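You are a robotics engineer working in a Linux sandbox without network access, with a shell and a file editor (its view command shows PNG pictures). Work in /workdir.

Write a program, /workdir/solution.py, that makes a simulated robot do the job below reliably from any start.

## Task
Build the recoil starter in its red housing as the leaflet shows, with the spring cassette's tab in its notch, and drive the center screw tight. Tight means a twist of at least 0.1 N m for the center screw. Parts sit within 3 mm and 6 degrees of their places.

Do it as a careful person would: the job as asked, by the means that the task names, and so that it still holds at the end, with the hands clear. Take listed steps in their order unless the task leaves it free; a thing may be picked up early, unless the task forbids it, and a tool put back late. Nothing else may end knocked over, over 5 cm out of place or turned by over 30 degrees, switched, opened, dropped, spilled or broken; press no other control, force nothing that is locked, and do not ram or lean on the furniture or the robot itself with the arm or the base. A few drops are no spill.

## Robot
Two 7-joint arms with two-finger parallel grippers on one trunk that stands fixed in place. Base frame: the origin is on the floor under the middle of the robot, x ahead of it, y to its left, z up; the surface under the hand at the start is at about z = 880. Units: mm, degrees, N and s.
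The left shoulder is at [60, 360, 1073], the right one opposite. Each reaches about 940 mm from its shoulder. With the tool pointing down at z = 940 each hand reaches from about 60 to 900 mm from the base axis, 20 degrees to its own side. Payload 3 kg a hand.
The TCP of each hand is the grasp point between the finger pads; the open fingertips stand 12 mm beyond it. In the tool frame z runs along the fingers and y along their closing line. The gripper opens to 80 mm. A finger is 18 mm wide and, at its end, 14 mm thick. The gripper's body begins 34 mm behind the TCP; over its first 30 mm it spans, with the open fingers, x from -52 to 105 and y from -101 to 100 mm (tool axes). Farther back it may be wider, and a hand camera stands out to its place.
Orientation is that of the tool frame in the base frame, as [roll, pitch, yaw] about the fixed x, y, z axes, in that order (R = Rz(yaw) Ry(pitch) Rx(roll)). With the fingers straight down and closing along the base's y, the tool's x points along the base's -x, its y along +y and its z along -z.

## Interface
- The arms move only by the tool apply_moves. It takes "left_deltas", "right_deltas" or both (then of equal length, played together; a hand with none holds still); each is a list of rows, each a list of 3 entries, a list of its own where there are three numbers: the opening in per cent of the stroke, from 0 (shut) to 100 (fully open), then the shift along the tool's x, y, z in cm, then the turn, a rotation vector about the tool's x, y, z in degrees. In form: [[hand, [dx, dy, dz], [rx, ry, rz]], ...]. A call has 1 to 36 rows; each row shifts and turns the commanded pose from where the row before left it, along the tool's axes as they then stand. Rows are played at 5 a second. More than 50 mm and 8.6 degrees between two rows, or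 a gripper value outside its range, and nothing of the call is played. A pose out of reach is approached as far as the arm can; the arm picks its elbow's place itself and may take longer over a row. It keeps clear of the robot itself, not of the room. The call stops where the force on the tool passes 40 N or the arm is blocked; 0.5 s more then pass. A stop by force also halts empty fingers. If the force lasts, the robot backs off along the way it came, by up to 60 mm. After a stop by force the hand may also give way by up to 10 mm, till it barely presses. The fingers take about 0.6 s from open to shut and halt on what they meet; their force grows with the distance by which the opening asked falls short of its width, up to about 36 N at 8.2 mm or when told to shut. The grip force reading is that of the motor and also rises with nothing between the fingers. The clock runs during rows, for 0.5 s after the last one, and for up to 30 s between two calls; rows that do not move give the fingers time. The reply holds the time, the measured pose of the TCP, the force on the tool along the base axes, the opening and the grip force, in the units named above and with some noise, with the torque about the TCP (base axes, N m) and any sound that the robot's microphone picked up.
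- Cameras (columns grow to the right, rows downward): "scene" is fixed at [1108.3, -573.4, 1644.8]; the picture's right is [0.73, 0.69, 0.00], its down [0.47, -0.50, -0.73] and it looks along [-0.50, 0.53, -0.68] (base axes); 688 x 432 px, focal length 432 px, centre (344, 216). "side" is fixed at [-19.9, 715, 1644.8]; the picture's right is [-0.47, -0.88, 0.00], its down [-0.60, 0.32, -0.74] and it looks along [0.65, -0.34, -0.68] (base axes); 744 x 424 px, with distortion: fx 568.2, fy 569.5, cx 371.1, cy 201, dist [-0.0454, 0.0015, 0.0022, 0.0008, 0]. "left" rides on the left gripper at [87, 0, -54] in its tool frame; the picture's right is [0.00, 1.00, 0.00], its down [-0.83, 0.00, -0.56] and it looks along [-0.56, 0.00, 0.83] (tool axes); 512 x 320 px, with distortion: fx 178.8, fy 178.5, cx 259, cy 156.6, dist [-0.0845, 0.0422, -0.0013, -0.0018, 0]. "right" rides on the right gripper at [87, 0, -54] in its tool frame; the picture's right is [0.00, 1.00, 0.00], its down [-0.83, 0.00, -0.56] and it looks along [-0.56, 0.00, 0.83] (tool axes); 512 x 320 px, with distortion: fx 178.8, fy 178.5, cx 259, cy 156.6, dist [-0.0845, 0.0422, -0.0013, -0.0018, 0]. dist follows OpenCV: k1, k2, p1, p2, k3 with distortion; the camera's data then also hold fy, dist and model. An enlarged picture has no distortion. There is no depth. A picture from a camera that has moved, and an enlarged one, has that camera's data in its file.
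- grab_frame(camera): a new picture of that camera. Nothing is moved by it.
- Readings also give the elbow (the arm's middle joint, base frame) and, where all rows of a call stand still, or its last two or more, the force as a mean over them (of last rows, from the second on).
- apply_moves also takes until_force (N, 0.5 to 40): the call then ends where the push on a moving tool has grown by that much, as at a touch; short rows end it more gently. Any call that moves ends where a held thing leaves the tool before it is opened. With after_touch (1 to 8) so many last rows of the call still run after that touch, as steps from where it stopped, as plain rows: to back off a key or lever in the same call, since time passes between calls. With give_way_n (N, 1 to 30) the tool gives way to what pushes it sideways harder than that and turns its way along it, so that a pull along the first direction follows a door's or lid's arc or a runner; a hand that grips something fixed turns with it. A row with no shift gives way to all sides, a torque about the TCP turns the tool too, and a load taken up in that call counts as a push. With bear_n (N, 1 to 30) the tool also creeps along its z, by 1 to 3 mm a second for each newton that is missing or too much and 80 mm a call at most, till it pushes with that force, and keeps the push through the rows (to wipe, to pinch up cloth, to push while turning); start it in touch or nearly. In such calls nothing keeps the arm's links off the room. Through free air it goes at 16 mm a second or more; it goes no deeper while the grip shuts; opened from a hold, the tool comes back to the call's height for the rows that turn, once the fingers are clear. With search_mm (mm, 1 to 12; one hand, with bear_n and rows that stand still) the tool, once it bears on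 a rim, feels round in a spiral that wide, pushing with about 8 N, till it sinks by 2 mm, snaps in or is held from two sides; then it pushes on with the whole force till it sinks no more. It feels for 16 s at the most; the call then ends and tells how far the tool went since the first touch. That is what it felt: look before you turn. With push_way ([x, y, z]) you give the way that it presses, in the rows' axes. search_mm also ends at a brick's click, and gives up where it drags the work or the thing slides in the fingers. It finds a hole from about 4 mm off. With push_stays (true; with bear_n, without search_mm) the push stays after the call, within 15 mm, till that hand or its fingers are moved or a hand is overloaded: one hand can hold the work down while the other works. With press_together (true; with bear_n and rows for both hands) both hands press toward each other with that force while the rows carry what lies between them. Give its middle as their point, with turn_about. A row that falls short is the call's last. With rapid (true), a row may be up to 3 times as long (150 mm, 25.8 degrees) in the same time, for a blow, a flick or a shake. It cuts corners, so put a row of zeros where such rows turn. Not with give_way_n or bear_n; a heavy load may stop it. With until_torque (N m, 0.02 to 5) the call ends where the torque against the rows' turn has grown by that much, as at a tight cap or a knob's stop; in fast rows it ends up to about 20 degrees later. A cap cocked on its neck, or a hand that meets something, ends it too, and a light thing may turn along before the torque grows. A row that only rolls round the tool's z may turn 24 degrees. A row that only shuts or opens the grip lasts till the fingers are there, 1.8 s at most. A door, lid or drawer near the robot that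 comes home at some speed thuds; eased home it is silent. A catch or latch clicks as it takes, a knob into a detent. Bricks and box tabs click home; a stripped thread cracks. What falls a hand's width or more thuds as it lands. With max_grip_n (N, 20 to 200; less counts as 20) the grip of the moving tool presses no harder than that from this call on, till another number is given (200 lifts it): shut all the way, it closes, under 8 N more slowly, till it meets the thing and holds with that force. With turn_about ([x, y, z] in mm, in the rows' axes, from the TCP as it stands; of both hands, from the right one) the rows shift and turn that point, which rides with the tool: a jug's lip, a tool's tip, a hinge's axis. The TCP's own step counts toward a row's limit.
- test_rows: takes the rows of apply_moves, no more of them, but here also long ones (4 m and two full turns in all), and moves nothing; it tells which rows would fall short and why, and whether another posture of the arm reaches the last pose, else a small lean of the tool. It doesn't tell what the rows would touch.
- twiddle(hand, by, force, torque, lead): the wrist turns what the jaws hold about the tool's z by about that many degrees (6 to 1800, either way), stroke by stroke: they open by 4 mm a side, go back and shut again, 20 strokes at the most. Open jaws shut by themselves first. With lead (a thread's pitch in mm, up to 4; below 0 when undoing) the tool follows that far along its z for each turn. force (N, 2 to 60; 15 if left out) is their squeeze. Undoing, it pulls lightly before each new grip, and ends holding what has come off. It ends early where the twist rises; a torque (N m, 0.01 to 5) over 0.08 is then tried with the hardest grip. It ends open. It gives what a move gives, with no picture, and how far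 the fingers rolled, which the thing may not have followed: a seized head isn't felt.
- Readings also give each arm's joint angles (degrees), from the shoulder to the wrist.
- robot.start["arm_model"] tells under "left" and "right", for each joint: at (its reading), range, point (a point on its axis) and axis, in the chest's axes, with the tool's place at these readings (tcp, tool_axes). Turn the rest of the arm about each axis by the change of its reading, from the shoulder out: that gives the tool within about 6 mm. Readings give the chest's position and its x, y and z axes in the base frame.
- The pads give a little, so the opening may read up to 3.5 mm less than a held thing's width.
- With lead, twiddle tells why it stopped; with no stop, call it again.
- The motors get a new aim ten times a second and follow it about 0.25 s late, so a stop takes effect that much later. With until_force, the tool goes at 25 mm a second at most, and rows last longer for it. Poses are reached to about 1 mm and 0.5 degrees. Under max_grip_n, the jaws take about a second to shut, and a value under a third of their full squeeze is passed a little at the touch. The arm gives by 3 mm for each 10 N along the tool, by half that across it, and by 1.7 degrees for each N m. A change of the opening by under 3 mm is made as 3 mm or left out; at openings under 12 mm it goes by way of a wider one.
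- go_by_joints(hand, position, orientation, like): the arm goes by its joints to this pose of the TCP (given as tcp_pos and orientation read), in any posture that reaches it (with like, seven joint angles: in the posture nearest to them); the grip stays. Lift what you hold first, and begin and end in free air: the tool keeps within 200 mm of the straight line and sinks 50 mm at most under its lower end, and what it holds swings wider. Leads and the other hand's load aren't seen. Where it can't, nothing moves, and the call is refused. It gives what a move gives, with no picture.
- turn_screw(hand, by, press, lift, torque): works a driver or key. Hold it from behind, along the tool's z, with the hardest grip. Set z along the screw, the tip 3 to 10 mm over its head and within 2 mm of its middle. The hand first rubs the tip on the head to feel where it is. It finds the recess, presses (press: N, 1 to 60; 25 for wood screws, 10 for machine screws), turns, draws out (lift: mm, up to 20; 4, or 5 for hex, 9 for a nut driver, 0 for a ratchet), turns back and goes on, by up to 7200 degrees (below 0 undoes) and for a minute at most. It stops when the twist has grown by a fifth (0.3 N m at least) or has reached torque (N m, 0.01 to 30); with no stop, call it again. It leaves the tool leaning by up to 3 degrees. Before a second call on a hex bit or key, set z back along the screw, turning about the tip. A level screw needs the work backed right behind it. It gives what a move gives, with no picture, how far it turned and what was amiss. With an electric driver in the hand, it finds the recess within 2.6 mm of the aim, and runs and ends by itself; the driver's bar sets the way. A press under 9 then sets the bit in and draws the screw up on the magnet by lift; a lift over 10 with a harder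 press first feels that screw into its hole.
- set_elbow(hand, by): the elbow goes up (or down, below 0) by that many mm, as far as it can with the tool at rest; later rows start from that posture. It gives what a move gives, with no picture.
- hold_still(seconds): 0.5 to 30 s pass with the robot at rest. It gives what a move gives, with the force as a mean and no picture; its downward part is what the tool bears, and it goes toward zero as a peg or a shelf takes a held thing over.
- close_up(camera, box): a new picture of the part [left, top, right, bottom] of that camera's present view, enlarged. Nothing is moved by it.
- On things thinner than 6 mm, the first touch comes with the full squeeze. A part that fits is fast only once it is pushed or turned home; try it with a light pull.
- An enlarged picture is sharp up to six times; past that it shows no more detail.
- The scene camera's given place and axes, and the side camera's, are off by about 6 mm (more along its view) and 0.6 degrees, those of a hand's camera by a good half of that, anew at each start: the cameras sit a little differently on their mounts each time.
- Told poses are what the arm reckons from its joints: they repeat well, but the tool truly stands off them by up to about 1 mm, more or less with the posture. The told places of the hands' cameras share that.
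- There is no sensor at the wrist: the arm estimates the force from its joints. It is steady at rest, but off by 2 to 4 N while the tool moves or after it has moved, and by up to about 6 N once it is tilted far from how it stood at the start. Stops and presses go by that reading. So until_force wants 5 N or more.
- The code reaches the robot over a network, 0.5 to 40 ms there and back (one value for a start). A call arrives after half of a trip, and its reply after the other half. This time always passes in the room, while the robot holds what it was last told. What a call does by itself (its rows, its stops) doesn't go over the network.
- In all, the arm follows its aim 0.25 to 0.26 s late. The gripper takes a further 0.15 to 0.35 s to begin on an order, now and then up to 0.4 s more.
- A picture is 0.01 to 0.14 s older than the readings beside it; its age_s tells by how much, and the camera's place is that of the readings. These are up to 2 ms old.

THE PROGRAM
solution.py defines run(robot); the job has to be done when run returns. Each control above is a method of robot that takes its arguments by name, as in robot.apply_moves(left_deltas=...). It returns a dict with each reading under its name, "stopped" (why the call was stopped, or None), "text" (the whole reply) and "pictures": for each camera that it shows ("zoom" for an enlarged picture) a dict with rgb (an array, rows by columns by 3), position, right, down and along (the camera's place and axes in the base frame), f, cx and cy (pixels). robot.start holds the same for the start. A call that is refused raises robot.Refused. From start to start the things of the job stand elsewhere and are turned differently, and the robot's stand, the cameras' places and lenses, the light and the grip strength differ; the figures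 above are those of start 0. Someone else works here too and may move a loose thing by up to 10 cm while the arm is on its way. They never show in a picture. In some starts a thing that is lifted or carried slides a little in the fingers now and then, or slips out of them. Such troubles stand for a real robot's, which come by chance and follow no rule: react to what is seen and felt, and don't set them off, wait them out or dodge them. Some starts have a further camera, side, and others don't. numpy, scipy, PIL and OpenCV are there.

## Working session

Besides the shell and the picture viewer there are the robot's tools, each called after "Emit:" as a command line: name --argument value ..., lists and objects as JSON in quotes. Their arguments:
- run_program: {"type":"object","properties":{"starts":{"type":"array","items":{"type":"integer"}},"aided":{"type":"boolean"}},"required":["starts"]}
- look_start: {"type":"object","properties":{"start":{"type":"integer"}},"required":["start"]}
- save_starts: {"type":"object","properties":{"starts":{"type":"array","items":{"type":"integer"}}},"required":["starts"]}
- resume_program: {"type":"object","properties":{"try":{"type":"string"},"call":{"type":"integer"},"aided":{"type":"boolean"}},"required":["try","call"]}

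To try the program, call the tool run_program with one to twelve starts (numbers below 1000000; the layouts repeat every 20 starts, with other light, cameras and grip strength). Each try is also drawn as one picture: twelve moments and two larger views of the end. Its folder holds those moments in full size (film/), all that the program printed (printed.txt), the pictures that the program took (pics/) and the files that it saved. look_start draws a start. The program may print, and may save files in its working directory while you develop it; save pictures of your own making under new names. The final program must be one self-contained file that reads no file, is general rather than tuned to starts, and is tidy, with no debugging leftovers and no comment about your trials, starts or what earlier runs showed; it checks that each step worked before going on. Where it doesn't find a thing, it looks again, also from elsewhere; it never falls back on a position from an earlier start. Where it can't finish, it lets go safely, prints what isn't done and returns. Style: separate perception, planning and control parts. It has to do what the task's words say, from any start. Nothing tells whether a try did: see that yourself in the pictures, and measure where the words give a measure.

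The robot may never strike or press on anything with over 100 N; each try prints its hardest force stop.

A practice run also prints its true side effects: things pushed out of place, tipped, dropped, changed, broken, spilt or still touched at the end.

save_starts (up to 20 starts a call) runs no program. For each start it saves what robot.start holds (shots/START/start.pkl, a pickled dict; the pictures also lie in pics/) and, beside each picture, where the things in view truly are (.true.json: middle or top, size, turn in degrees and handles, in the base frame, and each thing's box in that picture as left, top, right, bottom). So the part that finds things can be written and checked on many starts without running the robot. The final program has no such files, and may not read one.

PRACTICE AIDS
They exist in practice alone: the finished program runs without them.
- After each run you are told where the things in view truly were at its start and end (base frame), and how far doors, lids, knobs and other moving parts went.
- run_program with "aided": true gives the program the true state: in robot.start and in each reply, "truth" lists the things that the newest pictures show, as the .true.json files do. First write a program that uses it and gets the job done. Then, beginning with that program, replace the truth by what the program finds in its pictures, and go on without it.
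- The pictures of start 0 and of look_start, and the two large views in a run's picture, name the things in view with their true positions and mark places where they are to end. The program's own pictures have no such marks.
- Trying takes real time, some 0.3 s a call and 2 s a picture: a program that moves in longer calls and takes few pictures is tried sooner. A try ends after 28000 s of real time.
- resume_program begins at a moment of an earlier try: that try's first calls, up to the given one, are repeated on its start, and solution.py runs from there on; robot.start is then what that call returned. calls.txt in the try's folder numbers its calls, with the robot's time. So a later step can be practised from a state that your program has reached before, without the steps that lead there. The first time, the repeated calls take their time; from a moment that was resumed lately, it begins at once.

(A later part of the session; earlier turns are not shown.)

```bash
cd /workdir; cat dev/src/c_vision.py
```

```text
# ---------------------------------------------------------------------------
# Perception: pictures in, poses out
# ---------------------------------------------------------------------------

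def camera_pose(picture):
    """A picture's told camera pose: x to the right, y down, z along the view."""
    axes = np.column_stack([picture['right'], picture['down'], picture['along']])
    return pose(picture['position'], Rotation.from_matrix(axes).as_rotvec(degrees=True))


class View:
    """An undistorted picture, where it was taken from, and what stood in the way."""

    def __init__(self, picture, camera, white=None, blinds=()):
        self.rgb = picture['rgb'].astype(np.float32)
        self.focal, self.centre = picture['f'], np.array([picture['cx'], picture['cy']])
        self.size = np.array(self.rgb.shape[1::-1])
        self.camera, self.white, self.blinds = camera, white, list(blinds)
        self.tone = cv2.GaussianBlur(np.log(self.rgb + 25), (0, 0), 0.8)
        self.maps = {}

    @property
    def eye(self):
        return origin(self.camera)

    def pixels(self, points):
        local = (points - self.eye) @ self.camera[:3, :3]
        return self.centre + self.focal * local[..., :2] / np.maximum(local[..., 2:], 1)

    def rays(self, pixels):
        flat = (np.asarray(pixels, float) - self.centre) / self.focal
        return np.concatenate([flat, 1 + 0 * flat[..., :1]], -1) @ self.camera[:3, :3].T

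    def on_level(self, pixels, height):
        """The points at this height that the pixels show."""
        rays = self.rays(pixels)
        return self.eye + rays * ((height - self.eye[2]) / np.minimum(rays[..., 2], -0.05))[..., None]

    def scale(self, point):
        """Pixels per mm at a point."""
        return self.focal / max((point - self.eye) @ axis(self.camera), 20)

    def within(self, pixels, border=2):
        return np.all((pixels > border) & (pixels < self.size - border), -1)

    def lookup(self, image, pixels):
        cells = np.clip(pixels, 0, self.size - 1).astype(int)
        return image[cells[..., 1], cells[..., 0]]

    def unblocked(self, points, others=()):
        """Which points neither the fingers nor these other things hide."""
        free = np.ones(len(points), bool)
        for shape, frame in [*self.blinds, *others]:
            back = inverse(frame)
            free &= ~shape.hides(placed(back, points), point_in(back, self.eye))
        return free

    def open_map(self):
        """The pixels that the fingers leave free."""
        if 'open' not in self.maps:
            image = np.ones(self.rgb.shape[:2], np.uint8)
            for shape, frame in self.blinds:
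                for solid in shape.solids:
                    corners = [[*xy, z] for xy in solid.corners for z in (solid.low, solid.high)]
                    cv2.fillConvexPoly(image, cv2.convexHull(self.pixels(placed(frame, corners)).astype(np.int32)), 0)
            self.maps['open'] = cv2.erode(image, np.ones((5, 5), np.uint8)) > 0
        return self.maps['open']

    def edge_map(self, blur):
        """Per pixel, how sure an edge is there, as a vector at twice the angle of its normal."""
        blur = 2 ** round(np.log2(max(blur, 1)))
        if blur not in self.maps:
            tone = cv2.GaussianBlur(self.tone, (0, 0), blur / 2) if blur > 1 else self.tone
            du, dv = (cv2.Sobel(tone, cv2.CV_32F, *order) * (blur + 1) / 8 for order in ((1, 0), (0, 1)))
            double = np.dstack([np.sum(du * du - dv * dv, 2), np.sum(2 * du * dv, 2)])
            strength = np.sqrt(length(double))[..., None]
            sure = unit(double) * strength / (strength + 0.09)
            self.maps[blur] = cv2.GaussianBlur(sure, (0, 0), blur / 3)
        return self.maps[blur]

    def colour_map(self, colour):
        """Per pixel, whether it may belong to a thing of this colour."""
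        if colour not in self.maps:
            red, green, blue = np.moveaxis(np.log((cv2.GaussianBlur(self.rgb, (0, 0), 1) + 8) / self.white), 2, 0)
            self.maps[colour] = (colour(red - green, green - blue, green) * self.open_map()).astype(np.float32)
        return self.maps[colour]

    def patch_map(self, colour, radius):
        """Per pixel, by how much more of the colour lies within this many pixels than round about."""
        shrink = min(1.0, 6 / radius)
        image = cv2.resize(self.colour_map(colour), None, fx=shrink, fy=shrink, interpolation=cv2.INTER_AREA)
        inner, outer = (cv2.GaussianBlur(image, (0, 0), radius * shrink * share) for share in (0.6, 1.6))
        return cv2.resize(inner - outer, self.size, interpolation=cv2.INTER_CUBIC)

    def nearest_edges(self, pixels, normals, reach):
        """Along each normal, the offset to the likeliest edge, and that edge's weight."""
        steps = np.arange(-reach - 1, reach + 1.01, 0.5)
        across = pixels[:, None] + steps[:, None] * normals[:, None] - 0.5
        along = normals[:, None, ::-1] * [1, -1]
        profile = np.mean([cv2.remap(self.tone, (across + k * along).astype(np.float32), None, cv2.INTER_LINEAR,
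                                     borderMode=cv2.BORDER_REPLICATE) for k in (-1.5, 0, 1.5)], 0)
        slope = length(profile[:, 2:] - profile[:, :-2])
        before, here, after = slope[:, :-2], slope[:, 1:-1], slope[:, 2:]
        steps = steps[2:-2]
        merit = np.sqrt(here) * ((here >= after) & (here > before)) * np.exp(-(steps / reach) ** 2)
        best = merit.argmax(1)
        before, here, after = (values[np.arange(len(best)), best] for values in (before, here, after))
        offsets = steps[best] + np.clip((before - after) / np.minimum(before - 2 * here + after, -1e-9), -1, 1) / 4
        return offsets, (merit.max(1) > 0.1) * np.minimum(1, here / 0.06)


def likeness(shape, frames, view, blur, colour=None, stride=1):
    """How well the shape, at each of many poses, lies on a view's edges and colours: 0 to 1."""
    eyes = np.einsum('nij,ni->nj', frames[:, :3, :3], view.eye - origin(frames))
    points, tangents, facing = shape.contours(eyes, stride)
    pixels = view.pixels(placed(frames, points))
    du, dv = np.moveaxis(unit(view.pixels(placed(frames, points + 0.1 * tangents)) - pixels), -1, 0)
    edge = view.lookup(view.edge_map(blur * view.scale(origin(frames).mean(0))), pixels)
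    agreement = np.maximum(edge[..., 0] * (dv * dv - du * du) - edge[..., 1] * 2 * du * dv, -0.1)
    shown = view.within(pixels) & view.lookup(view.open_map(), pixels)
    score = np.sum(facing * np.where(shown, agreement, 0.15), 1) / np.maximum(facing.sum(1), 1)
    if colour:
        pixels = view.pixels(placed(frames, shape.core))
        shown = view.within(pixels) & view.lookup(view.open_map(), pixels)
        score *= 0.2 + 0.8 * np.where(shown, view.lookup(view.colour_map(colour), pixels), 0.6).mean(1)
    return score


def climb(shape, frames, views, spread, colour=None, rounds=6, crowd=400):
    """Random search from these poses for the likest one.

    The spread gives the first steps: shifts along and turns about the base axes.
    Returns the pose and its likeness.
    """
    random = np.random.default_rng(1)
    spread = np.array(spread, float)
    for step in np.geomspace(1, min(0.15, 0.5 / spread[0]), rounds):
        parents = frames[random.integers(len(frames), size=crowd)]
        change = random.normal(size=(crowd, 6)) * spread * step
        middles = point_in(parents, shape.middle)
        frames = np.vstack([frames, pose(middles + change[:, :3], change[:, 3:]) @ shifted(parents, -middles)])
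        blur = max(spread[0] * step * 0.8, 0.35)
        scores = np.mean([likeness(shape, frames, view, blur, colour, 2) for view in views], 0)
        frames = frames[np.argsort(-scores)[:crowd // 20]]
    return frames[0], scores.max()


@dataclass(order=True)
class Fit:
    """A fitted pose, and the share of the expected contours that were found on it."""
    pose: np.ndarray = field(compare=False)
    support: float


def visible_contours(shape, frame, view, others):
    eye = point_in(inverse(frame), view.eye)
    points, tangents, facing = (piece[0] for piece in shape.contours(eye[None]))
    points, tangents = points[facing], tangents[facing] @ frame[:3, :3].T
    world = placed(frame, points)
    keep = view.within(view.pixels(world), 4) & ~shape.hides(points, eye) & view.unblocked(world, others)
    return points[keep], unit(view.pixels(world + 0.1 * tangents) - view.pixels(world))[keep, ::-1] * [1, -1]


def fit(sights, frame, slack, others, reaches, pivot):
    """Draws a pose onto the edges in some views.

    The sights are pairs of shape and view.  The slack is how far the pose may
    be from the given one, along and about the shape's own axes at the pivot.
    """
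    anchor = inverse(frame @ pose(pivot))
    slack = np.maximum(slack, 1e-3)
    misses, weights = np.zeros(0), np.zeros(0)
    for reach in reaches:
        targets = []
        for shape, view in sights:
            points, normals = visible_contours(shape, frame, view, others)
            if len(points):
                pixels = view.pixels(placed(frame, points))
                span = max(2, round(reach * view.scale(point_in(frame, shape.middle))))
                offsets, weight = view.nearest_edges(pixels, normals, span)
                targets.append((view, points, normals, np.sum(pixels * normals, 1) + offsets, weight, span))
        for _ in range(4 if targets else 0):
            slopes, misses, weights, robust = [], [], [], []
            for view, points, normals, target, weight, span in targets:
                world = placed(frame, points)
                pixels = view.pixels(world)
                pull = np.column_stack([normals * view.focal, -np.sum(normals * (pixels - view.centre), 1)])
                pull = pull @ view.camera[:3, :3].T @ frame[:3, :3] / ((world - view.eye) @ axis(view.camera))[:, None]
                slopes.append(np.hstack([pull, np.radians(np.cross(points - pivot, pull))]))
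                misses.append(target - np.sum(pixels * normals, 1))
                weights.append(weight)
                robust.append(weight / (1 + (misses[-1] / max(0.6, span / 4)) ** 2))
            slopes, misses, weights, robust = map(np.concatenate, (slopes, misses, weights, robust))
            away = anchor @ frame @ pose(pivot)
            away = np.r_[origin(away), turn_of(away)]
            trust = robust / 2
            step = np.linalg.solve(slopes.T * trust @ slopes + np.diag(slack ** -2.0),
                                   slopes.T @ (trust * misses) - away / slack ** 2)
            frame = frame @ pose(step[:3] + pivot, step[3:]) @ pose(-np.asarray(pivot))
    return Fit(frame, np.sum(weights * (np.abs(misses) < 1.2)) / max(len(misses), 25))


def calibrate(pictures, openings, told_mount):
    """A hand camera's true pose on the tool and its white, from pictures of the fingers."""
    sights = [(finger_shape(opening), View(picture, told_mount)) for picture, opening in zip(pictures, openings)]
    frames = pose(lattice(*[np.arange(-12, 13)] * 3)) @ FINGER_AXES
    frame = frames[np.argmax(sum(likeness(shape, frames, view, 1, stride=2) for shape, view in sights))]
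    found = fit(sights, frame, [5, 5, 5, 0.35, 0.35, 0.35], [], (1, 0.6, 0.4, 0.3, 0.3),
                point_in(inverse(frame), origin(told_mount)))
    view, backs = sights[-1][1], lattice(np.array([-1, 1]) * (openings[-1] / 2 + 11.8), range(-3, 8), (8.7,))
    white = np.median(view.lookup(view.rgb, view.pixels(placed(found.pose, backs))), 0) + 8
    return FINGER_AXES @ inverse(found.pose) @ told_mount, white, found.support


def patches(part, view, level):
    """The pixels about which the part's colour gathers at the part's size, strongest first."""
    colour, _, radius = part.mark
    size = radius * view.scale(view.on_level(view.size / 2, level))
    mass = view.patch_map(colour, size)
    rows, columns = np.nonzero((mass > 0.05) & (mass >= cv2.dilate(mass, np.ones((int(size * 0.8) * 2 + 1,) * 2))))
    order = np.argsort(-mass[rows, columns])
    return np.column_stack([columns, rows])[order] + 0.5


def postures(part, tidy):
    """The ways the part may lie: the shape that shows, poses with its mark at the origin, and how loose the tilt is.

    A tidy part is level on its first rest.  Else it is on any of them, or leans from there, or has tumbled any way.
    On its edge, it shows its colour only at the top of its rim.
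    """
    random, centred, ways = np.random.default_rng(2), pose(-np.asarray(part.mark[1])), []
    for rest in part.rests:
        frame = pose(turn=swing(unit(rest), UP)) @ centred
        alike = part.period == 0 and abs(rest[2]) == 1
        ways.append((part.at_rest(frame), frame[None] if alike else spun(np.arange(0, 360, 5)) @ frame, 0))
        leans = pose(turn=random.normal(size=(300, 3)) * [18, 18, 0])
        ways.append((part.at_rest(frame), leans @ spun(random.uniform(0, 360, 300)) @ frame, 8))
    if part.rolls:
        yaws, spins = map(spun, random.uniform(0, 360, (2, 1500)))
        on_edge = pose(random.normal(size=(1500, 3)) * [8, 8, 3] - 0.8 * part.mark[2] * UP, 90 * X)
        ways.append((part.shape, yaws @ on_edge @ spins @ centred, 0))
    tumbles = pose(turn=Rotation.from_quat(random.normal(size=(1500, 4))).as_rotvec(degrees=True))
    return ways[:1] if tidy else [*ways, (part.shape, tumbles @ centred, 12)]


def unlikeliness(part, frame, tilt):
    """A thing is taken to lean, and even more to be upside down, only on clear evidence."""
    upside_down = tilt_of(frame) > (100 if all(abs(rest[2]) == 1 for rest in part.rests) else 135)
    return (0.1 if part.shape.radius < 20 else 0.05) * (tilt > 0) + 0.25 * upside_down


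def sunk(part, frame, others):
    """The share of the part that would be inside the other things in this pose."""
    return np.mean(gaps(placed(frame, part.at_rest(frame).core), others) < 0)


def oddness(part, frame, things):
    """Grows where the part in this pose would lie inside the things, or where they would not bear it."""
    if not things:
        return 0.0
    hull = placed(frame, part.shape.hull)
    bearing = hull[gaps(hull, things) < 5] - placed(frame, part.shape.core).mean(0)
    overhang = -np.max(bearing @ heading(np.arange(0, 360, 30)).T, 0, initial=-30).min()
    without_holes = [thing for thing in things if thing[0] in (BOARD, TABLE)]
    overlap = -min(gaps(placed(frame, part.at_rest(frame).hull), things).min(), gaps(hull, without_holes).min())
    return np.clip((overlap - 2) / 30, 0, 0.25) + np.clip((overhang - 5) / 100, 0, 0.1)


def guess(part, tidy, view, table, others, ground):
    """Poses at which a wide view may show the part, each with its likeness, best first."""
    guesses = []
    stray = max(2.0, part.mark[2] / 5)
    twins = [point_in(frame, part.mark[1]) for shape, frame in others if shape is part.shape]
    for pixel in patches(part, view, table + 10)[:30 if tidy else 24]:
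        on_twin = any(length(view.pixels(twin) - pixel) < 0.7 * part.mark[2] * view.scale(twin) for twin in twins)
        if on_twin or tidy and not view.unblocked(view.on_level(pixel[None], table + 10), others):
            continue
        ray = view.on_level(pixel, np.linspace(table + 80, table, 41))
        beneath = ray[np.argmin(np.r_[view.unblocked(ray, others + ground)[:-1], False]), 2]
        headroom = np.clip(table + 65 - beneath, 1, part.shape.radius)
        lifts = np.arange(-10 * bool(part.standing), headroom, 10) if others else [0]
        found = []
        for shape, frames, tilt in postures(part, tidy):
            heights = beneath - placed(frames, part.shape.hull[::4])[..., 2].min(1)
            frames = np.vstack([shifted(frames, view.on_level(pixel, heights + lift)) for lift in lifts])
            frame, score = climb(shape, frames, [view], [stray, stray, 5, tilt, tilt, 10], part.colour)
            found.append((frame, score - unlikeliness(part, frame, tilt) - 0.15 * (sunk(part, frame, others) > 0.3)))
        guesses.append(max(found, key=lambda pair: pair[1]))
    return sorted(guesses, key=lambda pair: -pair[1])


def refine(shape, views, frame, others, slack):
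    """Fits a shape that is near this pose; the slack is for shift, height, tilt and spin."""
    shift, height, tilt, spin = slack
    return fit([(shape, view) for view in views], frame, [shift, shift, height, tilt, tilt, spin], others,
               (1.5, 1.0, 0.6, 0.4), shape.middle)


def track(shape, views, frame, others, slack):
    """Follows a shape that is expected at this pose but may have moved by a few times the slack.

    A farther pose, and then a spun one, must each be clearly better to be believed.
    """
    shift, height, tilt, spin = slack
    far, _ = climb(shape, frame[None], views, np.array([shift, shift, height, tilt, tilt, spin]) * 1.5)
    straight = moved_to(turned(frame, swing(axis(frame), axis(far)), origin(frame)), origin(far))
    best = refine(shape, views, frame, others, slack)
    for start in (straight, far) if spin else (straight,):
        found = refine(shape, views, start, others, slack)
        best = found if found.support > best.support + 0.04 else best
    return best


def align(views, shape, frame, others, slack=1.5):
    """Moves the cameras of views from one place, so that they show the shape at just this pose.

    Tells whether the shape showed.
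    """
    found = track(shape, views, frame, others, (slack, slack, 0.3, 0.5))
    for view in views if found.support > 0.4 else ():
        view.camera = frame @ inverse(found.pose) @ view.camera
    return found.support > 0.4


def respun(part, views, found, others):
    """Checks a fit's spin, which only small features may show, against all others."""
    if not part.period:
        return found
    shape, pivot = part.at_rest(found.pose), np.asarray(part.mark[1], float)
    frames = found.pose @ pose(pivot) @ spun(np.arange(9, part.period - 8, 1.5)) @ pose(-pivot)
    start = frames[np.argmax(sum(likeness(shape, frames, view, 0.8) for view in views))]
    start, _ = climb(shape, start[None], views, [1.5, 1.5, 1.5, 0, 0, 3], rounds=4, crowd=200)
    other = refine(shape, views, start, others, (2, 2, 0.5, 4))
    gain = np.mean([np.diff(likeness(shape, np.stack([found.pose, other.pose]), view, 0.8)) for view in views])
    return other if other.support + gain > found.support + 0.03 else found


def unspun(part, frame):
    """Of a round part's equivalent poses, the one with its x uppermost, or ahead when it is upright."""
    if part.period:
        return frame
    return frame @ spun(azimuth((UP if 20 < tilt_of(frame) < 160 else X) @ frame[:3, :3]))


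def awry(part, frame):
    """By how many degrees the part is off all ways in which it rests on a level top."""
    angles = [angle_between(UP @ unspun(part, frame)[:3, :3], rest) for rest in part.rests]
    return min(angles + [abs(tilt_of(frame) - 90)] * part.rolls)


def triangulated(part, views, mark):
    """The point near the mark at which the part's colour gathers in all views."""
    colour, _, radius = part.mark
    points = mark + lattice(*[np.arange(-20, 21, 2.5)] * 3)
    masses = [view.lookup(view.patch_map(colour, radius * view.scale(mark)), view.pixels(points)) for view in views]
    return points[np.argmax(np.sum(masses, 0))]


def likeliest(part, tidy, views, frame, others, ground):
    """The best fit of a part, in any posture, near this pose; and its merit."""
    mark = point_in(frame, part.mark[1])
    marks = [*(mark + unit(mark - views[0].eye) * np.linspace(-20, 20, 7)[:, None]), triangulated(part, views, mark)]
    stray = max(2.5, part.mark[2] / 8)
    results = []
    for shape, frames, tilt in postures(part, tidy) + [(part.shape, shifted(frame, -mark)[None], 12)] * (not tidy):
        frames = np.vstack([shifted(frames, point) for point in marks])
        start, score = climb(shape, frames, views, [stray, stray, stray, tilt, tilt, 10], part.colour, 7, 600)
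        spin = 5 * (part.period > 0 or tilt_of(start) > 10)
        found = refine(part.at_rest(start), views, start, others, (3, 3, tilt + 0.2, spin))
        drawback = unlikeliness(part, start, tilt) + 2 * oddness(part, found.pose, others + ground)
        results.append((found, found.support + score - drawback))
    return max(results, key=lambda result: result[1])


def identify(part, tidy, views, frame, others, ground):
    """The pose of a part that lies about there, from enlarged views.

    Half of its support is the likeness, and a part in an odd pose gets less.  The
    arm's own error differs a little from view to view, so each view is judged by itself.
    """
    results = [likeliest(part, tidy, views, frame, others, ground)]
    while len(results) < 3 and results[-1][0].support < 0.7:
        results.append(likeliest(part, tidy, views, results[-1][0].pose, others, ground))
    frame = respun(part, views, max(results, key=lambda result: result[1])[0], others).pose
    shape, marks = part.at_rest(frame), []
    for view in views:
        found = track(shape, [view], frame, others, (1, 1, 0.5, 0.5))
        marks += [found.support, *likeness(shape, found.pose[None], view, 0.35, part.colour)]
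    drawback = min(awry(part, frame), 20) / 250 + oddness(part, frame, others + ground)
    drawback += 0.2 * (sunk(part, frame, others) > 0.6)
    return Fit(unspun(part, frame), np.mean(marks) - drawback)


def leaning(part, views, foot):
    """The best fit of a part that stands on this point and leans any way; half of its support is the likeness."""
    frames = pose(foot) @ pose(turn=lattice(*[np.arange(-26, 27, 2)] * 2, (0,)))
    start, score = climb(part.shape, frames, views, (2, 2, 1, 2, 2, 0), part.colour)
    found = refine(part.shape, views, start, [], (3, 1, 2, 0))
    return Fit(found.pose, (found.support + score) / 2)


def slid_housing(view, frame):
    """About where a wide view shows the housing that may have slid from this pose."""
    return climb(RIM, pose(lattice(*[np.arange(-120, 121, 6)] * 2, (0,))) @ frame, [view], (5, 5, 0, 0, 0, 6), red)[0]


def oriented_housing(views, frame):
    """Of the housing's three like-looking poses, the one with its black pull handle in place."""
    frames = frame @ spun([0, 120, 240])
    dark = sum(view.lookup(view.colour_map(black), view.pixels(placed(frames, PULL_HANDLE))).mean(1) for view in views)
    return frames[np.argmax(dark)]
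```

```bash
cd /workdir; grep -n "center screw" runs/068_start156/events.txt | cut -c1-190 | head -70
```

```text
28:[58 80s]   guess center screw 3 [([680.0, 240.0, 871.0], 0, 0.65), ([809.0, 49.0, 899.0], 0, 0.64), ([936.0, 408.0, 882.0], 0, 0.58)] 0.3s
29:[58 80s]   guess center screw 4 [([771.0, -165.0, 908.0], 0, 0.3), ([748.0, -280.0, 910.0], 0, 0.29), ([768.0, -196.0, 914.0], 0, 0.22)] 0.3s
30:[63 88s]   #9 identify center screw examine sup 0.09 [680.8, 239.9, 872.0, 0.0, -0.0, -0.0] d [ 1.  -0.3  1.3  0.  -0.   1.8] 0.7s
31:[67 92s]   #10 identify center screw examine sup 0.37 [810.6, 47.8, 895.4, 0.0, -0.0, -0.0] d [ 2.  -1.6 -3.8  0.  -0.  16.7] 0.7s
32:[71 97s]   #11 identify center screw examine sup 0.15 [680.0, 174.6, 872.5, -0.0, -0.0, 0.0] d [-7.4 16.   2.7 -0.  -0.  23.7] 0.7s
135:[320 436s]   guess center screw 85 [([681.0, 141.0, 902.0], 0, 0.59), ([823.0, 48.0, 884.0], 59, 0.46), ([799.0, 60.0, 901.0], 48, 0.41)] 5.7s
136:[325 450s]   #60 identify center screw examine sup 0.22 [679.9, 176.2, 889.7, 44.4, -44.4, 81.8] d [ -1.5  35.1 -12.2  44.1 -44.8  82.5] 4.4s
137:[329 458s]   #61 identify center screw examine sup 0.34 [810.9, 47.8, 896.8, -0.0, -0.0, 0.0] d [-12.1   0.1  12.9  58.5  -2.5  -6.9] 4.7s
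138:[333 466s]   #62 identify center screw examine sup 0.23 [799.2, 65.1, 920.6, 27.3, -41.5, 62.8] d [  0.3   5.   19.3  85.3 -37.9 -26.4] 4.2s
139:[338 479s]   #63 identify center screw examine sup 0.12 [791.6, -27.4, 929.2, -49.5, -16.8, -135.2] d [ -3.    3.3  -1.4 -54.1 -25.2 -15.9] 4.5s
140:[342 488s]   #64 identify center screw examine sup 0.16 [749.5, -30.3, 964.6, -76.5, -51.7, -90.6] d [  9.9 -11.7   7.6 -79.7 -40.  -79.1] 4.3s
141:[347 502s]   #65 identify center screw examine sup 0.26 [707.7, 12.2, 910.9, 67.8, -17.0, 138.1] d [ -6.    5.7   2.7  65.2  -6.2 123. ] 4.5s
142:[350 512s]   guess center screw 98 [([672.0, 225.0, 905.0], 80, 0.55), ([681.0, 162.0, 875.0], 0, 0.54), ([655.0, 193.0, 915.0], 52, 0.52)] 2.6s
143:[355 522s]   #66 identify center screw examine sup 0.29 [668.1, 241.0, 890.1, 87.9, -0.2, 156.8] d [ -4.   16.  -14.8  18.2 -16.5 -94.8] 4.4s
144:[359 530s]   #67 identify center screw examine sup 0.13 [672.6, 171.6, 882.3, 40.4, -40.3, 83.4] d [ -8.2   9.4   7.7  41.5 -38.3  79.2] 4.5s
145:[363 538s]   #68 identify center screw examine sup 0.32 [688.2, 172.2, 890.1, -54.2, -66.7, -64.2] d [  32.9  -20.8  -24.8  -84.6 -102.7  -26.1] 4.2s
146:[368 550s]   #69 identify center screw examine sup 0.20 [679.4, -165.9, 915.5, 59.4, -2.0, 166.1] d [ 17.2  -7.7 -17.1  79.6 -16.8  68.6] 4.5s
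147:[372 558s]   #70 identify center screw examine sup 0.10 [782.2, -155.7, 884.3, -0.0, 0.0, -0.0] d [ 28.9  -4.5 -23.7 -10.2 -42.1 -36.1] 4.7s
148:[377 572s]   #71 identify center screw examine sup 0.33 [721.9, 27.6, 901.6, 0.0, -0.0, -0.0] d [-11.9   4.5 -19.3  20.3 111.1  53.9] 4.6s
149:[380 582s]   guess center screw 111 [([677.0, -256.0, 925.0], 86, 0.51), ([830.0, -42.0, 890.0], 54, 0.48), ([780.0, -86.0, 898.0], 58, 0.48)] 6.3s
150:[384 592s]   #72 identify center screw examine sup 0.20 [682.9, -260.5, 888.5, -81.3, -3.9, -155.1] d [   5.9   -4.2  -36.4 -167.3  -10.8  -58.4] 4.7s
151:[388 601s]   #73 identify center screw examine sup -0.06 [825.5, -46.1, 895.5, -129.2, -72.6, -54.8] d [  -4.8   -4.     5.7    2.6 -124.3 -121.3] 4.4s
152:[392 608s]   #74 identify center screw examine sup 0.23 [769.0, -91.5, 899.4, -49.6, -50.5, -78.7] d [-11.3  -5.3   1.8   3.3 -96.7 -57.2] 4.5s
153:[396 617s]   #75 identify center screw examine sup 0.16 [683.1, -262.9, 888.0, -76.9, -2.0, -159.8] d [  5.7  14.9 -17.1 151.   -4.   60.6] 4.5s
154:[400 626s]   #76 identify center screw examine sup 0.19 [803.8, -4.8, 932.5, 65.3, -70.4, 66.6] d [  11.5   22.6    4.6   52.8   35.7 -105.7] 4.6s
155:[404 635s]   #77 identify center screw examine sup 0.22 [677.1, -320.2, 892.3, 73.2, -4.7, 157.1] d [  -0.4  -20.5   -1.4 -161.4    9.6  -66. ] 4.3s
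156:[407 644s]   guess center screw 124 [([679.0, 174.0, 861.0], 0, 0.73), ([807.0, 51.0, 902.0], 0, 0.65), ([681.0, 193.0, 892.0], 0, 0.6)] 5.6s
157:[411 653s]   #78 identify center screw examine sup 0.25 [682.2, 166.7, 882.5, -56.7, -65.3, -67.2] d [  2.8  -7.1  21.4 -57.  -65.  -66.7] 4.3s
158:[415 661s]   #79 identify center screw examine sup 0.37 [811.1, 47.6, 895.5, -0.0, -0.0, 0.0] d [ 3.9 -3.1 -6.8 -0.  -0.   1.5] 4.3s
159:[419 669s]   #80 identify center screw examine sup 0.28 [680.9, 165.4, 890.5, -54.1, -66.7, -64.1] d [  0.  -27.9  -1.6 -46.9 -74.7 -75.1] 4.5s
160:[423 677s]   #81 identify center screw examine sup 0.25 [682.4, 166.7, 882.1, -56.9, -65.2, -67.4] d [  1.7 -26.4 -16.  -48.1 -75.6 -81. ] 4.4s
161:[428 689s]   #82 identify center screw examine sup 0.21 [805.0, 3.6, 919.8, -0.0, -0.0, 0.0] d [ 22.2  16.1 -16.2 -38.6 -16.5 -72.7] 4.7s
162:[432 697s]   #83 identify center screw examine sup 0.29 [824.7, -7.8, 925.1, -31.6, -75.9, -37.4] d [ 27.7  -2.5  -6.2 -58.2 -18.6 118.3] 3.1s
163:[434 703s]   guess center screw 137 [([678.0, -327.0, 891.0], 54, 0.51), ([729.0, -80.0, 905.0], 38, 0.51), ([709.0, -60.0, 911.0], 40, 0.5)] 3.7s
164:[438 710s]   #84 identify center screw examine sup 0.18 [679.1, -329.4, 887.8, 89.8, -4.1, 150.7] d [  0.6  -2.7  -3.2 136.4  -9.8  85.2] 4.4s
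165:[442 724s]   #85 identify center screw examine sup 0.10 [742.4, -53.3, 908.0, 28.1, -76.8, 33.3] d [ 13.3  26.3   3.5  72.7 -84.5  33.1] 4.4s
166:[446 737s]   #86 identify center screw examine sup 0.37 [702.1, -44.6, 898.1, -105.0, -19.5, -124.4] d [ -7.1  15.6 -13.1  11.5  48.7  10.8] 4.0s
167:[450 745s]   #87 identify center screw examine sup 0.07 [688.6, -302.1, 877.0, 84.1, -2.2, 156.2] d [  5.9  -3.4 -10.3 134.1  -3.6  90.6] 4.0s
168:[454 753s]   #88 identify center screw examine sup 0.08 [684.3, -279.2, 885.3, -71.3, -7.2, -153.6] d [  10.3   -2.1  -15.4 -140.7  -20.1 -106.9] 4.3s
169:[458 761s]   #89 identify center screw examine sup -0.01 [722.2, -197.1, 916.2, 80.1, -0.2, 160.8] d [-24.6 -19.   19.2  78.    3.4 156.5] 4.4s
170:[458 761s] PRINT Trying again: the center screw has fallen in beside the reel.
176:[472 777s]   guess center screw 157 [([682.0, 167.0, 877.0], 0, 0.64), ([682.0, 138.0, 906.0], 0, 0.59), ([814.0, 41.0, 895.0], 57, 0.5)] 6.2s
177:[477 791s]   #94 identify center screw examine sup 0.24 [682.1, 164.8, 887.0, -53.5, -67.1, -63.4] d [  0.2  -1.8   9.8 -48.4 -72.7 -71.3] 4.1s
178:[481 799s]   #95 identify center screw examine sup 0.26 [687.8, 187.7, 891.3, 53.2, -67.2, 63.1] d [  5.8  50.1 -14.7  58.4 -60.7  54.2] 4.3s
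179:[485 806s]   #96 identify center screw examine sup 0.36 [811.2, 47.4, 895.4, 0.0, -0.0, -0.0] d [-3.   6.3 -0.  56.9  7.1 27.3] 4.3s
180:[490 819s]   #97 identify center screw examine sup 0.21 [779.1, 0.1, 939.0, -31.3, -21.8, -106.9] d [  9.4  20.5 -12.3   9.6 -25.2  39.7] 4.6s
181:[495 833s]   #98 identify center screw examine sup 0.26 [801.2, 42.3, 904.6, -47.9, -23.6, -120.2] d [ 18.5  -1.1 -22.2  62.9 110.3 120.7] 4.6s
182:[500 846s]   #99 identify center screw examine sup 0.23 [752.6, -29.3, 963.7, -75.0, -53.0, -88.8] d [ 10.5 -11.9   6.4 -76.5 -48.3 -84.2] 3.2s
183:[502 851s]   guess center screw 170 [([682.0, 211.0, 873.0], 36, 0.54), ([656.0, 142.0, 912.0], 58, 0.53), ([678.0, 252.0, 876.0], 0, 0.53)] 3.6s
184:[509 870s]   #100 identify center screw examine sup 0.17 [669.8, 226.9, 906.5, -134.9, -64.0, -58.6] d [ -11.7   16.1   33.8 -105.1  -92.6  -26.1] 4.6s
185:[513 878s]   #101 identify center screw examine sup 0.20 [671.1, 175.4, 888.8, 45.0, -45.5, 80.9] d [  15.2   33.7  -23.5  -56.2   55.6 -119.4] 4.8s
186:[517 887s]   #102 identify center screw examine sup 0.23 [669.9, 253.7, 892.9, -31.1, -31.1, -86.1] d [ -8.2   1.4  17.  -29.5 -33.7 -93.4] 4.8s
187:[521 899s]   #103 identify center screw examine sup 0.11 [733.2, 23.8, 903.5, 3.3, 8.0, 0.2] d [-0.9 -5.4 15.   4.9  7.2 24.6] 4.7s
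188:[526 913s]   #104 identify center screw examine sup 0.20 [757.1, -215.3, 889.7, 7.1, 5.4, 0.3] d [   9.3  -18.7    5.4  -56.   -11.3 -117.1] 4.4s
189:[530 921s]   #105 identify center screw examine sup 0.12 [677.7, -168.8, 918.5, 61.5, -3.8, 162.1] d [  5.5  -6.6  -0.2  74.4 -17.7  67. ] 4.6s
190:[532 928s]   guess center screw 183 [([778.0, -84.0, 895.0], 55, 0.61), ([677.0, -261.0, 909.0], 84, 0.52), ([677.0, -325.0, 904.0], 84, 0.5)] 6.3s
191:[536 937s]   #106 identify center screw examine sup 0.22 [763.8, -94.0, 906.0, -53.8, -49.8, -82.7] d [-14.3  -9.8  11.3 -10.  -92.2 -57. ] 4.9s
192:[540 946s]   #107 identify center screw examine sup 0.16 [681.5, -260.6, 889.8, 86.1, -0.9, 156.9] d [  4.3   0.6 -19.4 169.7  -5.   58.5] 4.6s
193:[544 954s]   #108 identify center screw examine sup 0.21 [672.6, -311.5, 900.3, 90.8, -4.9, 149.3] d [ -4.3  13.8  -3.8 166.3 -12.8  49. ] 4.6s
194:[548 962s]   #109 identify center screw examine sup 0.11 [686.3, -318.9, 879.5, 84.2, -1.6, 156.9] d [   9.   -22.9  -13.5 -164.5   -1.   -53.8] 4.6s
195:[552 970s]   #110 identify center screw examine sup 0.18 [687.1, -289.2, 879.8, 89.5, -3.3, 152.0] d [-21.3  -0.7 -22.9 -10.6 137.7  56.2] 4.6s
196:[556 979s]   #111 identify center screw examine sup 0.07 [684.0, -279.8, 884.8, -79.8, -7.7, -150.3] d [-24.3   1.8 -13.4 -33.4 130.3  69.8] 4.6s
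197:[559 988s]   guess center screw 196 [([679.0, 175.0, 865.0], 0, 0.71), ([681.0, 185.0, 904.0], 0, 0.65), ([810.0, 48.0, 897.0], 0, 0.63)] 6.0s
198:[563 998s]   #112 identify center screw examine sup 0.24 [683.3, 165.7, 899.2, 0.7, -108.3, 0.5] d [   4.    -8.9   34.    -1.6 -108.3    2.2] 4.2s
199:[567 1005s]   #113 identify center screw examine sup 0.13 [663.7, 170.1, 888.6, 83.1, -2.0, 156.9] d [-17.4 -15.  -15.1  83.   -1.9 156.8] 4.5s
200:[571 1013s]   #114 identify center screw examine sup 0.38 [810.8, 47.7, 895.4, 0.0, -0.0, -0.0] d [ 0.9 -0.  -2.   0.  -0.  15.9] 4.3s
201:[575 1022s]   #115 identify center screw examine sup 0.22 [666.3, 218.2, 894.1, -96.5, -5.1, -145.8] d [-13.2  -1.5  24.   94.4  16.7 144.5] 4.8s
202:[579 1030s]   #116 identify center screw examine sup 0.28 [662.5, 185.6, 890.0, 81.9, -0.7, 159.3] d [-17.6  -7.2  20.2  81.2   0.5 157.9] 4.5s
203:[584 1042s]   #117 identify center screw examine sup 0.14 [806.0, -20.0, 915.6, -65.9, -8.2, -153.2] d [ 26.1 -12.5 -24.9   4.8   8.6  52.2] 4.6s
204:[586 1050s]   guess center screw 209 [([683.0, -321.0, 887.0], 54, 0.51), ([682.0, -300.0, 889.0], 55, 0.5), ([714.0, -87.0, 922.0], 38, 0.5)] 4.9s
```

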